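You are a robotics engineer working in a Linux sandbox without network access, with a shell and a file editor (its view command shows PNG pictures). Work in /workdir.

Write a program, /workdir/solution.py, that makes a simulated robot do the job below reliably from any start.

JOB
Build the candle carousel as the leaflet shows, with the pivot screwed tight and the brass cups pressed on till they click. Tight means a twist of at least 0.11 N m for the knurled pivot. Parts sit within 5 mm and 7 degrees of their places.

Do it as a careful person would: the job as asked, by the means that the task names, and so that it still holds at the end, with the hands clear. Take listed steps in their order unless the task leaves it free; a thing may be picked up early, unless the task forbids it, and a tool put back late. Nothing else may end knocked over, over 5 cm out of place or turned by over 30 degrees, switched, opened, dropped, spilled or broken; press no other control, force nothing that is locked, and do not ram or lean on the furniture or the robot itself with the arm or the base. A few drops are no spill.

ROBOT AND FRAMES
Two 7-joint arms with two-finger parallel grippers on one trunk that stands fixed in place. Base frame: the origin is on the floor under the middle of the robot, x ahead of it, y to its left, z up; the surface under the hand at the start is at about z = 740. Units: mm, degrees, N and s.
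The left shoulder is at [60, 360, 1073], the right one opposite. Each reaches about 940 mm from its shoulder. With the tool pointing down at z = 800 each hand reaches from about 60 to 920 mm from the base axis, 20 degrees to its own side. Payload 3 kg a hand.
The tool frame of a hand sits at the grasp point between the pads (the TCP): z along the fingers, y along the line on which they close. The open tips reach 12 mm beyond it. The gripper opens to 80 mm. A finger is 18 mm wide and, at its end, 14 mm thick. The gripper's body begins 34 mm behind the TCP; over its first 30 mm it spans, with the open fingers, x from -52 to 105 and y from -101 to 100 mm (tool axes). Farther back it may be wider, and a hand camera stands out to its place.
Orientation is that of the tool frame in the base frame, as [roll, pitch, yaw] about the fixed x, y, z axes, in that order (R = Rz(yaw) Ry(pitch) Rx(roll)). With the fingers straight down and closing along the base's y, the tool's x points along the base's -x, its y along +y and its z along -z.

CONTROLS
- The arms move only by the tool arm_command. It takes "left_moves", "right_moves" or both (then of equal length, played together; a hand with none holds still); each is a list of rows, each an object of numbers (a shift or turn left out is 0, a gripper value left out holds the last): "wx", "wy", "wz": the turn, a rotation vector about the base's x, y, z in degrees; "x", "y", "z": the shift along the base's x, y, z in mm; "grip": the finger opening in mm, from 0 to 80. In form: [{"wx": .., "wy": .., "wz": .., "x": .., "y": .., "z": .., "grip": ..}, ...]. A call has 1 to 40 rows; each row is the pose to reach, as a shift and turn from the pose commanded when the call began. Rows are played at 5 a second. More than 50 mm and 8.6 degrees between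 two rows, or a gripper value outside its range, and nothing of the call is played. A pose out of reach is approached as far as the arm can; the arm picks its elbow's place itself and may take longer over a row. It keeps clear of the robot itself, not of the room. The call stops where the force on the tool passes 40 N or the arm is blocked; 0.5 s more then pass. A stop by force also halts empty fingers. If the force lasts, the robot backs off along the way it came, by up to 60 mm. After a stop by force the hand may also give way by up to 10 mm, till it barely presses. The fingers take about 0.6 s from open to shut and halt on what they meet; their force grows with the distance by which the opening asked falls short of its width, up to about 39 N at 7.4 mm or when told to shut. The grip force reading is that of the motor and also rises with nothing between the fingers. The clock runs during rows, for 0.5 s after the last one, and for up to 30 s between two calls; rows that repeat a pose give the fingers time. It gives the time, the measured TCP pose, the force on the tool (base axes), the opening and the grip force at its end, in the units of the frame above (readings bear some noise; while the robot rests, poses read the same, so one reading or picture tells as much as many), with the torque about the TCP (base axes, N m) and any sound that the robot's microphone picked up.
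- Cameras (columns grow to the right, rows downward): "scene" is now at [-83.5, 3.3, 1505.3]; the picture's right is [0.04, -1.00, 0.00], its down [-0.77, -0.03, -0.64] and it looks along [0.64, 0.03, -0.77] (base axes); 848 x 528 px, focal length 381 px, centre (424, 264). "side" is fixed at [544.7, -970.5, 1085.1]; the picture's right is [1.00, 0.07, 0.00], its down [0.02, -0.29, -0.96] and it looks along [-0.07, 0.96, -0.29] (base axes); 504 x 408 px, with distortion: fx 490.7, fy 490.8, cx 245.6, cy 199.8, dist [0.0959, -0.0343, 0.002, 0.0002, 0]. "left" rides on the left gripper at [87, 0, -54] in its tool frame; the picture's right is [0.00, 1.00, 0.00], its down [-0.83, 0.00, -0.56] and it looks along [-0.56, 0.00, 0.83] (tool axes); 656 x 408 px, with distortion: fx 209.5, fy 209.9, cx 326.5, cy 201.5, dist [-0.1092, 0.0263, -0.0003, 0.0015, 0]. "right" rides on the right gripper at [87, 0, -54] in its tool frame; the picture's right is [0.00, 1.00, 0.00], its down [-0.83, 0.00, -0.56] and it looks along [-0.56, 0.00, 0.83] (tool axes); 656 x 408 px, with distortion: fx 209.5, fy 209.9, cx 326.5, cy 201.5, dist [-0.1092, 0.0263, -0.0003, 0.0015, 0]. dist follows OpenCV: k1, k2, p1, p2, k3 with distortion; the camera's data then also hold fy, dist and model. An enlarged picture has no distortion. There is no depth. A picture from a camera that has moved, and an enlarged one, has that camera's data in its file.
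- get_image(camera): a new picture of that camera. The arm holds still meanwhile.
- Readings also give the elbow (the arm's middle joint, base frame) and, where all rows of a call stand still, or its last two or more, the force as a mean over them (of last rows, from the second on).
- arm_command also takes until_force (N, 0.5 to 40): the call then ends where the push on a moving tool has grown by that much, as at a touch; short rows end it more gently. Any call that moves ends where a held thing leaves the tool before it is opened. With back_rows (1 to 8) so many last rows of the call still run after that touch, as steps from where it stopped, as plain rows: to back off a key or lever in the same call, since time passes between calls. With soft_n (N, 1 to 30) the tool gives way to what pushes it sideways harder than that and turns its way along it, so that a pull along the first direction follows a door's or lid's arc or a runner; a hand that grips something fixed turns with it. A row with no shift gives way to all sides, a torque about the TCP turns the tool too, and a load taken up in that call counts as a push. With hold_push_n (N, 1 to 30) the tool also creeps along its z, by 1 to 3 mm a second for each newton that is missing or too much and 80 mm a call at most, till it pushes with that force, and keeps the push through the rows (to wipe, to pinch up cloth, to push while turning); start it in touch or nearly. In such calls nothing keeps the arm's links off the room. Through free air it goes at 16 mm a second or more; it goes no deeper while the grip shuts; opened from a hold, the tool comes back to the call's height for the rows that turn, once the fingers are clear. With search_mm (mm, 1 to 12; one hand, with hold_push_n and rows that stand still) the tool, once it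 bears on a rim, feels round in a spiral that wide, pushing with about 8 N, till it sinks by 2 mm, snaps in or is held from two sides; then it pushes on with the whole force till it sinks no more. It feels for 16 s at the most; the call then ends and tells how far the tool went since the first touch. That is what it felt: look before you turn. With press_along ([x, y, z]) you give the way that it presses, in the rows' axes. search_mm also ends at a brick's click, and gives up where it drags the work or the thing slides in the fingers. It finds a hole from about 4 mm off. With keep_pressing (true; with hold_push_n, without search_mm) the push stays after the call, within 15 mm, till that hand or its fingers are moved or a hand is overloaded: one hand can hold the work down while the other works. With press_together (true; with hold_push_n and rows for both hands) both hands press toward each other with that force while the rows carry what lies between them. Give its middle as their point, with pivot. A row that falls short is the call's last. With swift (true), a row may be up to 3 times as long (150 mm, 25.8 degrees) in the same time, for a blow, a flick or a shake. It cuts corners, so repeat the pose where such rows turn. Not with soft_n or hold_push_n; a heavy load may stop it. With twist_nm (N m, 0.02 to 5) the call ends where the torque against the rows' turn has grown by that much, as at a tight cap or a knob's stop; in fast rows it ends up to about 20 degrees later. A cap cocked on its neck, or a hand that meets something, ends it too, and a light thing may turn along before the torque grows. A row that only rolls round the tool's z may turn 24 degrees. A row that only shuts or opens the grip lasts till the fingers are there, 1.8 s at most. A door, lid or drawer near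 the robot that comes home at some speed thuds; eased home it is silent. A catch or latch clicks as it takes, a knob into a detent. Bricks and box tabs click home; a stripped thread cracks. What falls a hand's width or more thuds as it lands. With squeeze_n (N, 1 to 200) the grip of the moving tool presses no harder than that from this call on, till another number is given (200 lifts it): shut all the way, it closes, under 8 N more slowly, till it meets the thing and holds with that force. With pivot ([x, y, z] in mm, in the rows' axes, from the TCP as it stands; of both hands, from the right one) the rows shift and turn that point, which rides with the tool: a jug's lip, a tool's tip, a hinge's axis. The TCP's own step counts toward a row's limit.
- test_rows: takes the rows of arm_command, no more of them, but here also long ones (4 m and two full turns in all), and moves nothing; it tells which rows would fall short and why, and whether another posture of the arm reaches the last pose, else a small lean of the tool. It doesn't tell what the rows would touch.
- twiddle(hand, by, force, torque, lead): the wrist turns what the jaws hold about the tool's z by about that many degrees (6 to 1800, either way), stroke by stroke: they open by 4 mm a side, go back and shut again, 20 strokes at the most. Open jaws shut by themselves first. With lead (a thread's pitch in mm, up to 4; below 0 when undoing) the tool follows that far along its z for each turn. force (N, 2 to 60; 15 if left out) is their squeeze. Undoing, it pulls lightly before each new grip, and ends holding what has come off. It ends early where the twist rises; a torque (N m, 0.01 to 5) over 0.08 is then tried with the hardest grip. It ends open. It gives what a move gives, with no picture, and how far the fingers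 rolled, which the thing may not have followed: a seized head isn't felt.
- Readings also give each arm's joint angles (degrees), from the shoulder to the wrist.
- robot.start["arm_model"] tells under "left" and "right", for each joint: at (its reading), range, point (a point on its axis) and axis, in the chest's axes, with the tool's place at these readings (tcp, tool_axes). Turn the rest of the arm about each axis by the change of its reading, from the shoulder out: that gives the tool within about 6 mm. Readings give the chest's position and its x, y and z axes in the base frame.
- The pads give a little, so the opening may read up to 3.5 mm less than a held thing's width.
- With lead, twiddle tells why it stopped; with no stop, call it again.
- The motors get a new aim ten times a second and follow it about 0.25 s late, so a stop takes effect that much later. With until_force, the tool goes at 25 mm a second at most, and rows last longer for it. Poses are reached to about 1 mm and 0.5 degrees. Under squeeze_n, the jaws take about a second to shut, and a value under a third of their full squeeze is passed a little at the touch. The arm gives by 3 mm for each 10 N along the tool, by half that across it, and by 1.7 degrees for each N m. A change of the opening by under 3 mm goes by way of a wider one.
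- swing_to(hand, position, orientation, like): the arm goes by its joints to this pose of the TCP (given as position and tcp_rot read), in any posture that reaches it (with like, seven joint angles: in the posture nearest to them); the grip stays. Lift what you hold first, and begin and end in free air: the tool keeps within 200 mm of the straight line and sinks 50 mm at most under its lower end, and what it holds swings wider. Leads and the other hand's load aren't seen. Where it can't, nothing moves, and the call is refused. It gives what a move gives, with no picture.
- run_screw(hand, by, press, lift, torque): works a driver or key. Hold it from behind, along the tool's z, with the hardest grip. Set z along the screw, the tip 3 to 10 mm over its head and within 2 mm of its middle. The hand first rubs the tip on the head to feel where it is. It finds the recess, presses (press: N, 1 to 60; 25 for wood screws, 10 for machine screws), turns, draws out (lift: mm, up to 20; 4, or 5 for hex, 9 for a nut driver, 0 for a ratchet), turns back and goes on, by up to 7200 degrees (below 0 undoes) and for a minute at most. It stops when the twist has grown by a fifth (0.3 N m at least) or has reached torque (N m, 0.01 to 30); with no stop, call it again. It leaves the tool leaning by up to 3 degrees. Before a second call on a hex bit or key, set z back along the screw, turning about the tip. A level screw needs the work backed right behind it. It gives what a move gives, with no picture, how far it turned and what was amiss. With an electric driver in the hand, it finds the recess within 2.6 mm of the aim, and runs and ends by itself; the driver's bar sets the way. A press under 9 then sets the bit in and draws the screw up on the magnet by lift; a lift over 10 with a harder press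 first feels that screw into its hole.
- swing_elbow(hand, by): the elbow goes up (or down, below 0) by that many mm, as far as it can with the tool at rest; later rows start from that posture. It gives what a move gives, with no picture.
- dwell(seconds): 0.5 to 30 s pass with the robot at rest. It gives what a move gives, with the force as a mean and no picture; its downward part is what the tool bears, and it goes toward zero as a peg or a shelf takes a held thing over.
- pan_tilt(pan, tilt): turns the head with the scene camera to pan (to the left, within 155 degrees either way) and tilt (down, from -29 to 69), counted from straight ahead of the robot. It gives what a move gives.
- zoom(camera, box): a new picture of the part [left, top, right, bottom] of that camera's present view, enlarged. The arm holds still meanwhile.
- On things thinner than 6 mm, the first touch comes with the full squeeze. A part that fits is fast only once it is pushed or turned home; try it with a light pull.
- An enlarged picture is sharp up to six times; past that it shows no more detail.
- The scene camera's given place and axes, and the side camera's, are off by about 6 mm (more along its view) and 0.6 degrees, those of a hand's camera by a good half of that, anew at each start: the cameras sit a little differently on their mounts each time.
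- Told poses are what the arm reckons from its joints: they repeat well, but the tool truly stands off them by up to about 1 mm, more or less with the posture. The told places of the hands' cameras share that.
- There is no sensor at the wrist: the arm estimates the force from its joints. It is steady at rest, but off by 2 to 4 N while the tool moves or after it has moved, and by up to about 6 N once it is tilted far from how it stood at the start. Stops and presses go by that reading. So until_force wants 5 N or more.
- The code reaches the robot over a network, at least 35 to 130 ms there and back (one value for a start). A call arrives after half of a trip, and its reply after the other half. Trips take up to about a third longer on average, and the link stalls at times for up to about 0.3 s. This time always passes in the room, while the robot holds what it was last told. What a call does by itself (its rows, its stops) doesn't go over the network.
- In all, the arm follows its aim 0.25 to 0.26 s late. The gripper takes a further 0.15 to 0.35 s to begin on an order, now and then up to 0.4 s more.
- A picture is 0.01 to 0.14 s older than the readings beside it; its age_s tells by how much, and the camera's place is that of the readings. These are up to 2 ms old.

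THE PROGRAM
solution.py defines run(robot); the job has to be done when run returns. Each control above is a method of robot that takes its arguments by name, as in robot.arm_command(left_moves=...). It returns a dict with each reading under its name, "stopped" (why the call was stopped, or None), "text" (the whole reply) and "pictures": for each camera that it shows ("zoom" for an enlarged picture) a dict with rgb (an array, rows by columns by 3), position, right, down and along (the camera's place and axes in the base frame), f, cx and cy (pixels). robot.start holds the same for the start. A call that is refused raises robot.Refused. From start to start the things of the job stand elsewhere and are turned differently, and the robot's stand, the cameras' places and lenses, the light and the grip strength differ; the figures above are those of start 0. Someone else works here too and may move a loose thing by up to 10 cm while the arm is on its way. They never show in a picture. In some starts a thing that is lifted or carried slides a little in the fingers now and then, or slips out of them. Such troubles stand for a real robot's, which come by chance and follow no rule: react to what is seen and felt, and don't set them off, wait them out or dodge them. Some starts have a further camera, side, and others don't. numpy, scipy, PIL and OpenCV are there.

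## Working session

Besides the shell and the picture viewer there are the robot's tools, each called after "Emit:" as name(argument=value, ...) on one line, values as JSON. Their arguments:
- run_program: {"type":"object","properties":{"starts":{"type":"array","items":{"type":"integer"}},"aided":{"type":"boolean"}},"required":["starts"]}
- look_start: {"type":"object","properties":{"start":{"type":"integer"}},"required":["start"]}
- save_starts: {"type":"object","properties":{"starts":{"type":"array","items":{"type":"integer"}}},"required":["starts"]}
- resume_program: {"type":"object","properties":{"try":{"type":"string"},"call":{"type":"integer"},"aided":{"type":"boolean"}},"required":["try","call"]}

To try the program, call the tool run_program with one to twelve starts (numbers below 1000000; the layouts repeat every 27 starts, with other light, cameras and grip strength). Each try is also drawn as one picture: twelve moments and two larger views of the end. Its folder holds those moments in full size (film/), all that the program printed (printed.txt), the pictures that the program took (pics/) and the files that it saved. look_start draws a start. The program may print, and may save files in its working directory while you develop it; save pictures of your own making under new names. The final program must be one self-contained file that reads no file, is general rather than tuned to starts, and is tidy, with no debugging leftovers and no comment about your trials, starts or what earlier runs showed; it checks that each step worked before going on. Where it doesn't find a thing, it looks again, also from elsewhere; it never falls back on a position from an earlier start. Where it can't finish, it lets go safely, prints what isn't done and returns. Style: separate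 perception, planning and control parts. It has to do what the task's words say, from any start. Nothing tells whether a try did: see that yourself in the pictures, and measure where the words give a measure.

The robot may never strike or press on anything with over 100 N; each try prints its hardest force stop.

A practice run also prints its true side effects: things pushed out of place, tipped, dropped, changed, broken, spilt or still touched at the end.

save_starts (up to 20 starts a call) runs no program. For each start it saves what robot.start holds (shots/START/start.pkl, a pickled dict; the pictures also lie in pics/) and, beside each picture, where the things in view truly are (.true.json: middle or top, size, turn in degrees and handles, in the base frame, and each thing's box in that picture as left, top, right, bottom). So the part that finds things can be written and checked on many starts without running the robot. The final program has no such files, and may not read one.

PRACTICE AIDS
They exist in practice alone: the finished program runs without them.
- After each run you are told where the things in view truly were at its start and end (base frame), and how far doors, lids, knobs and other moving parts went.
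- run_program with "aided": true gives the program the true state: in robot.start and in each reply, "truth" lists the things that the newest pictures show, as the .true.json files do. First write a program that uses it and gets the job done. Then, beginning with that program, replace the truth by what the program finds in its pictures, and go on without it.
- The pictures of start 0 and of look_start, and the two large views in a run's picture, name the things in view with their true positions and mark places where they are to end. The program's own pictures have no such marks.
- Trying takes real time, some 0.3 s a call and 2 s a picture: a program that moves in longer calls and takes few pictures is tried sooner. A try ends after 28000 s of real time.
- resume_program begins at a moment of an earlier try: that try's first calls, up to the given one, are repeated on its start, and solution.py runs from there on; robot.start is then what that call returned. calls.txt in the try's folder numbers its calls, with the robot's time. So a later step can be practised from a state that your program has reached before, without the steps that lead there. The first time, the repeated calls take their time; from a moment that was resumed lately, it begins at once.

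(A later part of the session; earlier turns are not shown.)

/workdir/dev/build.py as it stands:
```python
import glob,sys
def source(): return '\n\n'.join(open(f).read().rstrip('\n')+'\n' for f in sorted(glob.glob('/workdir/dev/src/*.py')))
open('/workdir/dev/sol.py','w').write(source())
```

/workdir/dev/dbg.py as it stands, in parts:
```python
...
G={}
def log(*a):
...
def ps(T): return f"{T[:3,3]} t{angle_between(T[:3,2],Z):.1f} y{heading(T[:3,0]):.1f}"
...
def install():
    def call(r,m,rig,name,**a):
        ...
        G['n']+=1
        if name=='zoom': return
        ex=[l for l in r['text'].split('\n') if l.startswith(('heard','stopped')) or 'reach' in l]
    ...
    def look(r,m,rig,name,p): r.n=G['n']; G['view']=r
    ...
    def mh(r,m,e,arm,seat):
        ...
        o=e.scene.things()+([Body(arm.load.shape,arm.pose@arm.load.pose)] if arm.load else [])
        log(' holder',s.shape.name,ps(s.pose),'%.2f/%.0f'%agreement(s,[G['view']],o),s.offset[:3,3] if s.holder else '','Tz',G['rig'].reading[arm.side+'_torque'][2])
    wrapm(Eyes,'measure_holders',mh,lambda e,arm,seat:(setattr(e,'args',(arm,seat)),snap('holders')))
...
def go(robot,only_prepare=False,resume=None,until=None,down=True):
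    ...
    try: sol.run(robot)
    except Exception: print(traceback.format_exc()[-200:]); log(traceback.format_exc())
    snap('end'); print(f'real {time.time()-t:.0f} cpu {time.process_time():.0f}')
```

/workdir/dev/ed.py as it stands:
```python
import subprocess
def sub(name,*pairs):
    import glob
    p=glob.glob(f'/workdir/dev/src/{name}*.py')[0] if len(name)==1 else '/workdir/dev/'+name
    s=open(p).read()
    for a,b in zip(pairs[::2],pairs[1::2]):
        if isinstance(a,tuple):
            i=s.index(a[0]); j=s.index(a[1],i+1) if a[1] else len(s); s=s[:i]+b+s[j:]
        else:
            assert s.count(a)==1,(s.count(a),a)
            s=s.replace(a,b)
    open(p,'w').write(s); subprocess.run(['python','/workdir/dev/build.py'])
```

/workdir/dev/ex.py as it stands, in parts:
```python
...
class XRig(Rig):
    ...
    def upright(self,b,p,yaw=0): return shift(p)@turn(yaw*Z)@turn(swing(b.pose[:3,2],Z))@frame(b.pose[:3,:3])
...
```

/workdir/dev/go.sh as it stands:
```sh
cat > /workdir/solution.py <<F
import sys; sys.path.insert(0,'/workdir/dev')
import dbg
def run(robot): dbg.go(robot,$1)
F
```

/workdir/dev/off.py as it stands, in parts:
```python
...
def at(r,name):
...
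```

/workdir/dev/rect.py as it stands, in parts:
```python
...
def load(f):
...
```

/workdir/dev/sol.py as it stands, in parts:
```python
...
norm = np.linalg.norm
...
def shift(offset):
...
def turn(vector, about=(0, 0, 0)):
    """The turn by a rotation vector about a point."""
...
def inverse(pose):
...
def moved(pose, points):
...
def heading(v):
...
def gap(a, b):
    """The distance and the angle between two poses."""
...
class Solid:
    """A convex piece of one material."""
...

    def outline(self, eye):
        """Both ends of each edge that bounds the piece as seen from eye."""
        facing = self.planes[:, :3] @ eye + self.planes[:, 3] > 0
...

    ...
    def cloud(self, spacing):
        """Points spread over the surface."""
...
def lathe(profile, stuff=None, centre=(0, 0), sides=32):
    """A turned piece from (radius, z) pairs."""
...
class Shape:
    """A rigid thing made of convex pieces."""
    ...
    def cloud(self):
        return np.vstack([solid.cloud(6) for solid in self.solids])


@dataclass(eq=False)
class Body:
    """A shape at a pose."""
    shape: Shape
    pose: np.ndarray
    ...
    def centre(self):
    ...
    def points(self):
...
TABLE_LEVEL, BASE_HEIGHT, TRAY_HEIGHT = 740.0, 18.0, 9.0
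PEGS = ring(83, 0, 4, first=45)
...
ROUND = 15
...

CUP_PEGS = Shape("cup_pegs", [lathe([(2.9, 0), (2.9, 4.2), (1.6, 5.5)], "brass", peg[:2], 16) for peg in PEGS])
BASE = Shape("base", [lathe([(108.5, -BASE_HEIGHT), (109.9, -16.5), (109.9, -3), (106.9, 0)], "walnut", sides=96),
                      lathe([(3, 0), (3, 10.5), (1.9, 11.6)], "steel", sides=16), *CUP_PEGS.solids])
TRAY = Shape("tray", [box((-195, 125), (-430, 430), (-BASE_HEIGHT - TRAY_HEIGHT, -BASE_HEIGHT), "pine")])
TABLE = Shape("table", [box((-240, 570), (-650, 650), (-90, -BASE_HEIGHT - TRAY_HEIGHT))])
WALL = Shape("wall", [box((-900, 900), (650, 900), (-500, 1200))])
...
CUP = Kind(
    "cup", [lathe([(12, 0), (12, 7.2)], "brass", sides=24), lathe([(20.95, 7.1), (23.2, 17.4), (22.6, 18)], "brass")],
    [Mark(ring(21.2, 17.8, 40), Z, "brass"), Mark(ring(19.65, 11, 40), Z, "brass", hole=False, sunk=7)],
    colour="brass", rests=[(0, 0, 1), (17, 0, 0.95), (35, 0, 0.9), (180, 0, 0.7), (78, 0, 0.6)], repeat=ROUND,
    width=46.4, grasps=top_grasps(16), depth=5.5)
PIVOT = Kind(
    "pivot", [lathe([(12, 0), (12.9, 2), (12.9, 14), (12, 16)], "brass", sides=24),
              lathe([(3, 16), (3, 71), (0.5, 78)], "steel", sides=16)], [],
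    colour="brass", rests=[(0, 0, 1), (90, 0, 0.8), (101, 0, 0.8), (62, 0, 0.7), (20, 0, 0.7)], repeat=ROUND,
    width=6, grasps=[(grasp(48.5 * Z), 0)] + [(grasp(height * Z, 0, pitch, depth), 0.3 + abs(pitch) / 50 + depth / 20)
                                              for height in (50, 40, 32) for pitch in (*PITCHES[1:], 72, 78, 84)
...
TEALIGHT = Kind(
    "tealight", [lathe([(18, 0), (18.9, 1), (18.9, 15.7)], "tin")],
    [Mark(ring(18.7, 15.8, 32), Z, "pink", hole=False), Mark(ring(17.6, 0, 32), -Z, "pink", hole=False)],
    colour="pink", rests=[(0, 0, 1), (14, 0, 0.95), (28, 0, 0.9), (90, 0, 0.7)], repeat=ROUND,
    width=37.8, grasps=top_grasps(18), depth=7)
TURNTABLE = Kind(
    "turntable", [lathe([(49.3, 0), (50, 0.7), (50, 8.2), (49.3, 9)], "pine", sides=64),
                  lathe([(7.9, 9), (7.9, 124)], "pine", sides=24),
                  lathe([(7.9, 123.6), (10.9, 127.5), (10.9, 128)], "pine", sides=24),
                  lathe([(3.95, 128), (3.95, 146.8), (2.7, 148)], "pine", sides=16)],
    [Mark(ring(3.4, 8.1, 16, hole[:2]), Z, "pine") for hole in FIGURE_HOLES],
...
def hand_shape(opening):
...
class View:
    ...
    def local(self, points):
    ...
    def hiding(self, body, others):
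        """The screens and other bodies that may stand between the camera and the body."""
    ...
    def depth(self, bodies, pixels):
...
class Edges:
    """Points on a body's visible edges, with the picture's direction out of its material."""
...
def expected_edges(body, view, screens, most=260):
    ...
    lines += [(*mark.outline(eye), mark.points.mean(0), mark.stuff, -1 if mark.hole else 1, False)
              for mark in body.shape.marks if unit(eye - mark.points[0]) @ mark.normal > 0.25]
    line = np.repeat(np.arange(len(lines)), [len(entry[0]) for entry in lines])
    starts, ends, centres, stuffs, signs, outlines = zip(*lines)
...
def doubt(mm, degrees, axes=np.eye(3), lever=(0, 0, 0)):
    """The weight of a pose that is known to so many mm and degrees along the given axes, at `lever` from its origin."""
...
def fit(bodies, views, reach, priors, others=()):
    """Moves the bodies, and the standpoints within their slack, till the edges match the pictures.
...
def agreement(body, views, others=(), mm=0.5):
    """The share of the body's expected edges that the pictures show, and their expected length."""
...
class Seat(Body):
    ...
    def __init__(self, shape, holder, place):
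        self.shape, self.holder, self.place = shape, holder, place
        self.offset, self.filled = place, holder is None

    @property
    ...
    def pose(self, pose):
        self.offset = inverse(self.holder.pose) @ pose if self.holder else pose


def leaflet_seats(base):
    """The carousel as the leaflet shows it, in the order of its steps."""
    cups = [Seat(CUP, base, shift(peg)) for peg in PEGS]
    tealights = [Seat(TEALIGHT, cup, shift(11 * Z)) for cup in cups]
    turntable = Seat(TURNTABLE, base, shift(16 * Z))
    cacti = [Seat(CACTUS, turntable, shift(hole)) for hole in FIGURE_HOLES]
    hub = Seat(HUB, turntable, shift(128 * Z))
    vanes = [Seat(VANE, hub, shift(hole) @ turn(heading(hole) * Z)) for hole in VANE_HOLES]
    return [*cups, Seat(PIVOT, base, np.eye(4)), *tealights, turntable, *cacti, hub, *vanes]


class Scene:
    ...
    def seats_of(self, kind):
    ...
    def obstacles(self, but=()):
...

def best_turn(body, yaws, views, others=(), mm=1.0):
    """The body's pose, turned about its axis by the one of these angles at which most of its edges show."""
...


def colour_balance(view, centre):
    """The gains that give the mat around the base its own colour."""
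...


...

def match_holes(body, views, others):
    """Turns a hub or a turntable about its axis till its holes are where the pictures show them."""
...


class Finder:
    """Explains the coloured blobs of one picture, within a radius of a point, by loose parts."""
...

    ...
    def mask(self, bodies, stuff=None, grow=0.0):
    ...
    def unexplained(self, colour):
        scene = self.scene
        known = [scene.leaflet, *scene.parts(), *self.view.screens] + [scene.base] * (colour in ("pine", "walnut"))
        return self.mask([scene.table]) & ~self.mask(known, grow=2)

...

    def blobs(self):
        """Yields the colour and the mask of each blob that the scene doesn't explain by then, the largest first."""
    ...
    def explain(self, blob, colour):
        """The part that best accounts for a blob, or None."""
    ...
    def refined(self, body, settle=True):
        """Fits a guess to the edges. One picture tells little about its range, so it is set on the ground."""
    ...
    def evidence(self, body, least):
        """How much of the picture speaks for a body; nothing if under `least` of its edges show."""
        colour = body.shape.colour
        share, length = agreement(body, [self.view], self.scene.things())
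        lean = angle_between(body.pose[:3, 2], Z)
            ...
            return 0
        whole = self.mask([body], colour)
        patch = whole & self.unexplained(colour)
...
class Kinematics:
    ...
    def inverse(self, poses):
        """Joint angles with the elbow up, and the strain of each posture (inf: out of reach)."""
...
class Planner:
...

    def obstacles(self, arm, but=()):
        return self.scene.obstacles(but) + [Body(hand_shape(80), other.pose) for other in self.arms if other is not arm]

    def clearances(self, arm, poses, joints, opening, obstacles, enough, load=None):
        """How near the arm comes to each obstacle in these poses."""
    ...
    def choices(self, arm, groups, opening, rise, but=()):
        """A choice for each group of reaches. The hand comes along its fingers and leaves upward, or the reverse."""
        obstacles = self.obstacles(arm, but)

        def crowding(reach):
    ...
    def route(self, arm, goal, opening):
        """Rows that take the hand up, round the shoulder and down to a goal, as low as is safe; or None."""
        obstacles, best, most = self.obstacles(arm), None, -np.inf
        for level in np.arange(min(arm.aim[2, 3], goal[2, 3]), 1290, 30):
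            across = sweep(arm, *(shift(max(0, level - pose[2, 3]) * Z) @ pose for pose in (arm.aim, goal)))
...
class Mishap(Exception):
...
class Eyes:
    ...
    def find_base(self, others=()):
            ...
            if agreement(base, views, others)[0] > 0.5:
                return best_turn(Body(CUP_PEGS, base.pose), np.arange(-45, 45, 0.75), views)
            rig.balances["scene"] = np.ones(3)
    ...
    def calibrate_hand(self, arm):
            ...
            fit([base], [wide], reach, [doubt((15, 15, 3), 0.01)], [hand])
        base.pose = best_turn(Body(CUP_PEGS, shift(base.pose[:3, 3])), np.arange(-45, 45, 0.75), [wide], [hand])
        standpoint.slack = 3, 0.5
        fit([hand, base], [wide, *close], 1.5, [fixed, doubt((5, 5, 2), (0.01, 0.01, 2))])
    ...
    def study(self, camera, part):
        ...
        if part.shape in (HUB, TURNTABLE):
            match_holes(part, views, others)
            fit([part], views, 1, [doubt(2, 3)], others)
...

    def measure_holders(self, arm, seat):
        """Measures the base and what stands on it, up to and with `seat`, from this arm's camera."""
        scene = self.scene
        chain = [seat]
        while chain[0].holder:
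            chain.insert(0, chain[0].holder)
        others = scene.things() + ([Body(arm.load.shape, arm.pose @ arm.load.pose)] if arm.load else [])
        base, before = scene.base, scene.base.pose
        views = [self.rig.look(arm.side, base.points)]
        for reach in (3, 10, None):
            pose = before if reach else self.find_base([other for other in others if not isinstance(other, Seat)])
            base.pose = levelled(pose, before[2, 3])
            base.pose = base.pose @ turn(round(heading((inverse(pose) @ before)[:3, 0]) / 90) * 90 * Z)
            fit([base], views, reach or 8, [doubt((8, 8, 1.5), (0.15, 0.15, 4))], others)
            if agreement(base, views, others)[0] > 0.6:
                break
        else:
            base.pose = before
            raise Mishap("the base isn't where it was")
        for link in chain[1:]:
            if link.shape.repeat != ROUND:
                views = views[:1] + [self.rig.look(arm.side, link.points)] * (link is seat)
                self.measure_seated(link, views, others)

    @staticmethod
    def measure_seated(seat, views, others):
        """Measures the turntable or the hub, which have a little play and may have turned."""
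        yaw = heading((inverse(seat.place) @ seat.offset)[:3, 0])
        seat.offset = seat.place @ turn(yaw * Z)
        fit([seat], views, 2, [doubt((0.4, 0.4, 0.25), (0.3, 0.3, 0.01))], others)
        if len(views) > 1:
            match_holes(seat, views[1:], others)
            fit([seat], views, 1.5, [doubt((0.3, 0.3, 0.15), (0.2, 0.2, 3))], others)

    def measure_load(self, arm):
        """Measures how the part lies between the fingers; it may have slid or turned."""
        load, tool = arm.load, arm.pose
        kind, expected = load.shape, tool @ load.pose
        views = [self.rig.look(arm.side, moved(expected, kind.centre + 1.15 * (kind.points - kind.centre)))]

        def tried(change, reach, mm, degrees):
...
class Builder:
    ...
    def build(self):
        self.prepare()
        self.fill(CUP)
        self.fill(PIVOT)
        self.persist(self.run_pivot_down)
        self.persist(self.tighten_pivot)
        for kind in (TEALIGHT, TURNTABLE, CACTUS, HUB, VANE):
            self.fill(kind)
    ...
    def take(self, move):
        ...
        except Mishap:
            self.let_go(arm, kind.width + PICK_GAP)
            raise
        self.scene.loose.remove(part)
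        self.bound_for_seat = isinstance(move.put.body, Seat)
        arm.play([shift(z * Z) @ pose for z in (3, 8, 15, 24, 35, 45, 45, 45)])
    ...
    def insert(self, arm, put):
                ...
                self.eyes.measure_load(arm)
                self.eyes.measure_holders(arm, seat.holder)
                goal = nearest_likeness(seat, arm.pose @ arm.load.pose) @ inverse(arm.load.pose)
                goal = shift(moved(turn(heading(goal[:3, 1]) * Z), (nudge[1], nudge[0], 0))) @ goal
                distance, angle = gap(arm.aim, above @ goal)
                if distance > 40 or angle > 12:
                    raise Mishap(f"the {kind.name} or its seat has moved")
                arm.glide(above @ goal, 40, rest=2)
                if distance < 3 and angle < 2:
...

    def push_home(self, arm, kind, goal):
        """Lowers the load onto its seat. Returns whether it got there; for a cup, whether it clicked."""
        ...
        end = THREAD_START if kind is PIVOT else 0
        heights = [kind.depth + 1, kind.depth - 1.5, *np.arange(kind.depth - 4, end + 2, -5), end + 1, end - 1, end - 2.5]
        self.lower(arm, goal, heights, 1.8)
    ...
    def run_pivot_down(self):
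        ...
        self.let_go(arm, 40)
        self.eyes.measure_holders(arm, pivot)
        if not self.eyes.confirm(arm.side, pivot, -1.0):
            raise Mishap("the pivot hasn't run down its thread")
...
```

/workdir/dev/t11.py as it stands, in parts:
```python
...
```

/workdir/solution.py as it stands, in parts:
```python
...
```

View /workdir/v/a.png

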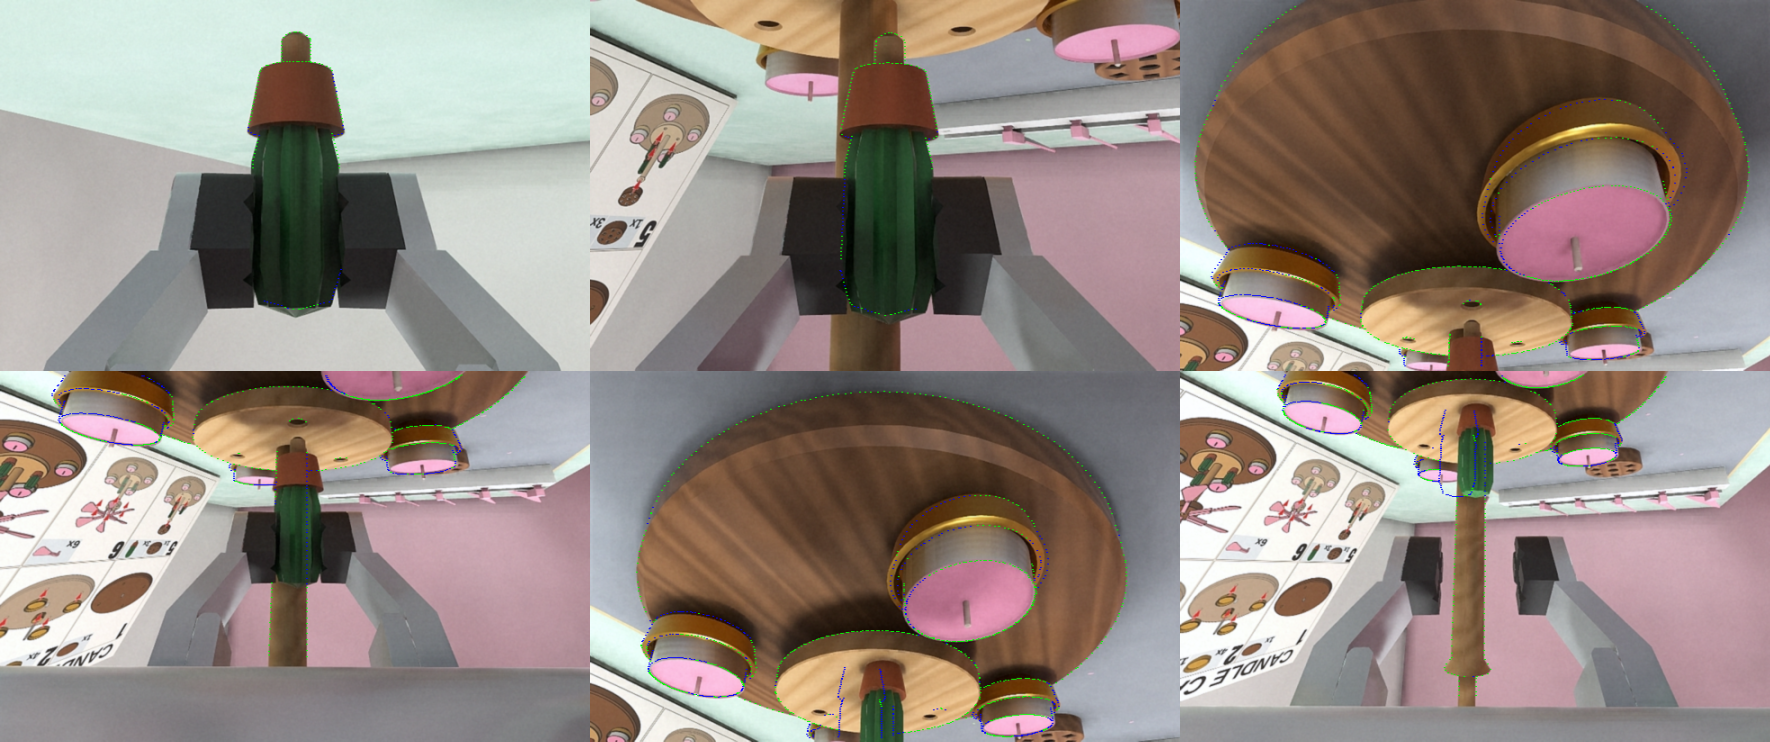

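```bash
cd /workdir/dev; python - <<'E'
from ed import sub
sub('dbg.py',"if name=='zoom': return","if name in('zoom','get_image'): return",
"'%.2f/%.0f'%agreement(s,[G['view']],o)","'%.2f/%.0f'%agreement(s.assembly(),[G['view']],[x for x in o if x is not s and x not in s.fixtures()])",
"log(traceback.format_exc())","log(traceback.format_exc()[-600:])")
sub('a','''    def outline(self, eye):
        """Both ends of each edge''','''    def muted(self):
        """The same piece, which hides things but whose edges aren't looked for."""
        twin = copy.copy(self)
        twin.stuff = None
        return twin

    def outline(self, eye):
        """Both ends of each edge''',
'''        return np.vstack([solid.cloud(6) for solid in self.solids])
''','''        return np.vstack([solid.cloud(6) for solid in self.solids])

    def off_axis(self):
        """The shape with only those edges that move as it turns about its z."""
        return Shape(self.name, [solid if norm(solid.centre[:2]) > 1 else solid.muted() for solid in self.solids],
                     [mark for mark in self.marks if norm(mark.points.mean(0)[:2]) > 1])
''')
sub('b',('CUP_PEGS = ','TRAY = '),'''BASE = Shape("base", [lathe([(108.5, -BASE_HEIGHT), (109.9, -16.5), (109.9, -3), (106.9, 0)], "walnut", sides=96),
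                      lathe([(3, 0), (3, 10.5), (1.9, 11.6)], "steel", sides=16)]
             + [lathe([(2.9, 0), (2.9, 4.2), (1.6, 5.5)], "brass", peg[:2], 16) for peg in PEGS])
''')
sub('c',"@ mark.normal > 0.25]\n","""@ mark.normal > 0.15]
    if not lines:
        return Edges(*np.zeros((4, 0, 3)), 0)
""")
sub('d','''        self.offset, self.filled = place, holder is None
''','''        self.offset, self.filled, self.riders = place, holder is None, []
        if holder:
            holder.riders.append(self)
''','''if self.holder else pose

''','''if self.holder else pose

    def fixtures(self):
        """The parts that sit on this one beside its axis; they show how it is turned."""
        return [rider for rider in self.riders if rider.filled and norm(rider.place[:2, 3]) > 1]

    def assembly(self):
        """This part and its fixtures as one body. Only their two lowest pieces are free of play."""
        solids = [Solid(moved(rider.place, solid.points), solid.stuff if level < 2 else None)
                  for rider in self.fixtures() for level, solid in enumerate(rider.shape.solids)]
        return Body(Shape(self.shape.name, self.shape.solids + solids, self.shape.marks), self.pose)

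''',("def best_turn","def colour_balance"),'''def match_turn(body, period, views, others=(), stay=2.0):
    """Turns a body about its axis to where the pictures show its pegs or holes, if they favour that over `stay` mm."""
    shape, others = body.shape.off_axis(), [other for other in others if other is not body]
    count = int(period * shape.half[0] / 160)
    poses = [body.pose @ turn(yaw * Z) for yaw in np.arange(-count, count) * period / 2 / count]
    shares, lengths = np.array([agreement(Body(shape, pose), views, others, 1.0) for pose in poses]).T
    scores = np.convolve(np.pad((shares - 0.35) * lengths, 1, "wrap"), (0.25, 0.5, 0.25), "valid")
    scores[count] += stay
    body.pose = poses[scores.argmax()]


''',("def match_holes","class Finder"),"",
"match_holes(body, views, others)","match_turn(body, body.shape.repeat, views, others)",
("        scene = self.scene\n        for part in filter(self.covers","    def blobs"),'''        scene, doubtful = self.scene, []
        for part in filter(self.covers, list(scene.loose)):
            pixels = self.view.pixels(moved(part.pose, part.shape.cloud))
            hidden = self.view.depth(self.view.hiding(part, scene.things()), pixels) < self.view.local(part.centre)[2] - 20
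            if hidden.mean() < 0.4:
                scene.loose.remove(part)
                seen = self.refined(Body(part.shape, part.pose), settle=False)
                if self.evidence(seen, 0.7) > 0:
                    part.pose = seen.pose
                    scene.loose.append(part)
                else:
                    doubtful.append(part)
        for colour, blob in self.blobs():
            part = self.explain(blob, colour)
            if part:
                scene.loose.append(part)
        scene.loose += [part for part in doubtful if self.colouring(part) > 0.5]

''',("        whole = self.mask([body], colour)",None),'''        colouring = self.colouring(body)
        return likely * (share - 0.4) * np.sqrt(length) * colouring * (colouring > 0.5)

    def colouring(self, body):
        """The share of a body's coloured patch that has its colour; nothing if other things account for the patch."""
        colour = body.shape.colour
        whole = self.mask([body], colour)
        patch = whole & self.unexplained(colour)
        return self.likes[colour][patch].mean() if patch.sum() > 0.4 * whole.sum() else 0
''',"        colour = body.shape.colour\n        share, length","        share, length")
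sub('h',"return best_turn(Body(CUP_PEGS, base.pose), np.arange(-45, 45, 0.75), views)","match_turn(base, 90, views, others, 0)\n                return base.pose",
"        base.pose = best_turn(Body(CUP_PEGS, shift(base.pose[:3, 3])), np.arange(-45, 45, 0.75), [wide], [hand])\n","        match_turn(base, 90, [wide], [hand])\n",
"match_holes(part, views, others)","match_turn(part, part.shape.repeat, views, others)",
("    def measure_holders","    def measure_load"),'''    def measure_holders(self, arm, seat):
        """Measures the base and what turns on it, up to and with `seat`, from this arm's camera."""
        chain = [seat]
        while chain[0].holder:
            chain.insert(0, chain[0].holder)
        things = self.scene.things() + ([Body(arm.load.shape, arm.pose @ arm.load.pose)] if arm.load else [])
        for link in chain:
            others = [thing for thing in things if thing not in (link, *link.fixtures())]
            if not link.holder:
                self.measure_base([self.rig.look(arm.side, link.assembly().points)], others)
            elif link.shape.repeat != ROUND:
                disc_only = moved(link.pose, link.shape.solids[0].points * (1.2, 1.2, 1.5))
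                self.measure_seated(link, [self.rig.look(arm.side, disc_only)], others)

    def measure_base(self, views, others):
        """Measures the base where it was, else close by, else where the scene camera finds it."""
        base, before = self.scene.base.assembly(), self.scene.base.pose
        for reach in (3, 12, None):
            pose = before if reach else self.find_base([other for other in others if not isinstance(other, Seat)])
            base.pose = levelled(shift(pose[:3, 3] - before[:3, 3]) @ before, before[2, 3])
            fit([base], views, reach or 8, [doubt((8, 8, 1.5), (0.15, 0.15, 2))], others)
            if agreement(base, views, others)[0] > 0.55:
                if agreement(Body(base.shape.off_axis(), base.pose), views, others)[0] < 0.5:
                    match_turn(base, 90, views, others, 8)
                    fit([base], views, 2, [doubt(1, (0.15, 0.15, 2))], others)
                self.scene.base.pose = base.pose
                return
        raise Mishap("the base isn't where it was")

    @staticmethod
    def measure_seated(seat, views, others):
        """Measures the turntable or the hub, which have a little play and may have turned."""
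        seat.offset = seat.place @ turn(heading((inverse(seat.place) @ seat.offset)[:3, 0]) * Z)
        body = seat.assembly()
        fit([body], views, 2, [doubt((0.4, 0.4, 0.25), (0.3, 0.3, 0.01))], others)
        match_turn(body, 360 if seat.fixtures() else seat.shape.repeat, views, others, 8)
        fit([body], views, 1.5, [doubt((0.3, 0.3, 0.15), (0.2, 0.2, 2))], others)
        seat.pose = body.pose

''')
sub('f','''    def obstacles(self, arm, but=()):
        return self.scene.obstacles(but) + [Body(hand_shape(80), other.pose) for other in self.arms if other is not arm]

''','',"        obstacles = self.obstacles(arm, but)\n","        obstacles = self.scene.obstacles(but)\n",
"        obstacles, best, most = self.obstacles(arm), None, -np.inf\n","""        obstacles = self.scene.obstacles() + [Body(hand_shape(80), other.pose) for other in self.arms if other is not arm]
        best, most = None, -np.inf
""")
sub('i',"        self.fill(CUP)\n        self.fill(PIVOT)","        self.fill(PIVOT)","for kind in (TEALIGHT, TURNTABLE,","for kind in (CUP, TEALIGHT, TURNTABLE,",
"""            self.let_go(arm, kind.width + PICK_GAP)
            raise
""","""            self.let_go(arm, kind.width + PICK_GAP)
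            self.find_again(arm, part)
            raise
""",
"""                distance, angle = gap(arm.aim, above @ goal)
                if distance > 40 or angle > 12:
                    raise Mishap(f"the {kind.name} or its seat has moved")
""","""                if max(gap(put.pose, goal)) > 9:
                    raise Mishap(f"the {kind.name} or its seat has moved")
                distance, angle = gap(arm.aim, above @ goal)
""",
"""        self.eyes.measure_holders(arm, seat.holder)
        if kind is not CUP and not self.eyes.confirm(arm.side, seat, THREAD_START * (kind is PIVOT)):
""","""        if not self.sits(arm, seat, THREAD_START * (kind is PIVOT)):
""","    def push_home(",'''    def sits(self, arm, seat, proud=0.0):
        """Whether a part is seen on its seat: from where the hand is, or else from above."""
        self.eyes.measure_holders(arm, seat.holder)
        if self.eyes.confirm(arm.side, seat, proud):
            return True
        self.view_from_above(arm, seat.pose[:3, 3], 200)
        self.eyes.measure_holders(arm, seat.holder)
        return self.eyes.confirm(arm.side, seat, proud)

    def push_home(''',"""        self.eyes.measure_holders(arm, pivot)
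        if not self.eyes.confirm(arm.side, pivot, -1.0):""","        if not self.sits(arm, pivot, -1.0):",
"end + 2, -5), end + 1","end + 2, -7), end + 1")
E
bash go.sh ""; python t11.py | head -4; python sv.py 27
```

```text
27: 41s {} cup43 cup6Traceback (most recent call last):
  File "/workdir/dev/t11.py", line 5, in <module>
    T=b.eyes.find_base(); s=np.array([agreement(Body(CUP_PEGS,T@turn(y*Z)),V[1:],(),1)[0] for y in np.arange(0,85,.75)])
                                                     ^^^^^^^^
NameError: name 'CUP_PEGS' is not defined
```

```bash
cd /workdir/dev; python - <<'E'
from ed import sub
sub('d',"int(period * shape.half[0] / 160)","int(period * shape.solids[0].radius / 160)")
sub('g','''    @property
    def joints(self):''','''    @property
    def twist(self):
        """The torque on the tool about the upright."""
        return self.rig.reading[self.side + "_torque"][2]

    @property
    def joints(self):''')
sub('i',("    def tighten_pivot","    def offer_hole"),'''    def tighten_pivot(self):
        """Turns the knurled knob till the whole base turns with it on the mat, or the wrist feels as much.

        That takes about twice the twist asked for, and it shows more surely than the wrist's torque does.
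        """
        pivot, base = self.scene.seats_of(PIVOT)[0], self.scene.base
        for _ in range(8):
            arm, angle = self.take_hold(pivot, KNOB_GRASPS, KNOB_WIDTH, -60)
            try:
                arm.grip(0, squeeze_n=200)
                self.eyes.measure_holders(arm, base)
                before, twists = base.pose, [arm.twist] * 4
                for _ in range(int(-angle / 2.5)):
                    arm.circle(before[:3, 3], -2.5, 1.5)
                    self.eyes.measure_holders(arm, base)
                    twists.append(arm.twist)
                    if heading((inverse(before) @ base.pose)[:3, 0]) < -2 or np.median(twists[-4:]) > twists[0] + 0.35:
                        self.tight = True
                        print("the pivot is tight")
                        return
            finally:
                self.let_go(arm, KNOB_WIDTH + PICK_GAP)
        raise Mishap("the pivot doesn't get tight")

''')
sub('b',"KNOB_GRASPS = ","KNOB_WIDTH = 26\nKNOB_GRASPS = ")
E
sed -i 's/; s=np.array.*//; s/,.%.2f %.2f.%(s\[0\],s\[7:\].max())//' t11.py; python t11.py | tr '\n' ' '; python - <<'E'
from off import *
for n in (329,425,441,456):
    b=at(19,f'{n}_holders'); S=[b.scene.base,*b.scene.seats]
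    for s in S: s.riders=[r for r in S if r.holder is s]
    t=time.time(); b.eyes.measure_holders(*b.eyes.args); print(n,ps(b.scene.base.pose),ps(b.eyes.args[1].pose),round(time.time()-t,1))
E
```

```text
_start5 [651.8  44.9 767.4] t0.3 y0.0 start11 [575.9 -56.2 771.4] t0.1 y0.7 start15 [ 773.2 -119.6  757.7] t0.1 y-0.7 start18 [644.3 -12.7 763.9] t0.3 y0.7 start19 [623.4  53.2 752.3] t0.8 y0.7 _start2 [688.8 -15.5 768.6] t0.4 y0.0 start20 [683.6 -13.1 762.8] t0.5 y0.0 start23 [579.9  -7.6 777. ] t0.5 y-0.0 start27 [577.6  42.6 775.5] t0.5 y-0.0 _start3 [473.3  86.  769.4] t0.4 y0.0 _start7 [639.2  -7.7 757.8] t0.4 y-0.0 329 [581.9  42.4 767.6] t0.0 y-1.2 [524.4 102.3 767.6] t0.0 y-1.2 0.1
425 [583.   41.4 768.6] t0.1 y-1.2 [583.2  41.3 784.5] t0.1 y-1.8 0.4
441 [583.   41.4 768.6] t0.1 y-1.2 [583.   41.2 784.6] t0.1 y-1.9 1.1
456 [582.4  41.5 768.7] t0.1 y-1.3 [582.4  41.1 784.6] t0.1 y-1.2 0.3
```

```bash
cd /workdir; cat solution.py; ls dev dev/src; wc -l dev/src/*
```

```text
import sys; sys.path.insert(0,'/workdir/dev')
import dbg
def run(robot): dbg.go(robot,)
dev:
__pycache__
build.py
cal.pkl
dbg.py
dv.py
ed.py
ex.py
go.sh
lg.sh
m.py
off.py
pl.py
rect.py
snap
sol.py
src
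src_v0
sv.py
t1.py
t10.py
t11.py
t2.py
t3.py
t4.py
t5.py
t6.py
t7.py
t8.py
t9.py
xlib.py

dev/src:
a_geom.py
b_kit.py
c_vision.py
d_scene.py
e_kin.py
f_plan.py
g_ctrl.py
h_eyes.py
i_job.py
   234 dev/src/a_geom.py
   153 dev/src/b_kit.py
   277 dev/src/c_vision.py
   290 dev/src/d_scene.py
    67 dev/src/e_kin.py
   257 dev/src/f_plan.py
   131 dev/src/g_ctrl.py
   195 dev/src/h_eyes.py
   395 dev/src/i_job.py
  1999 total
```

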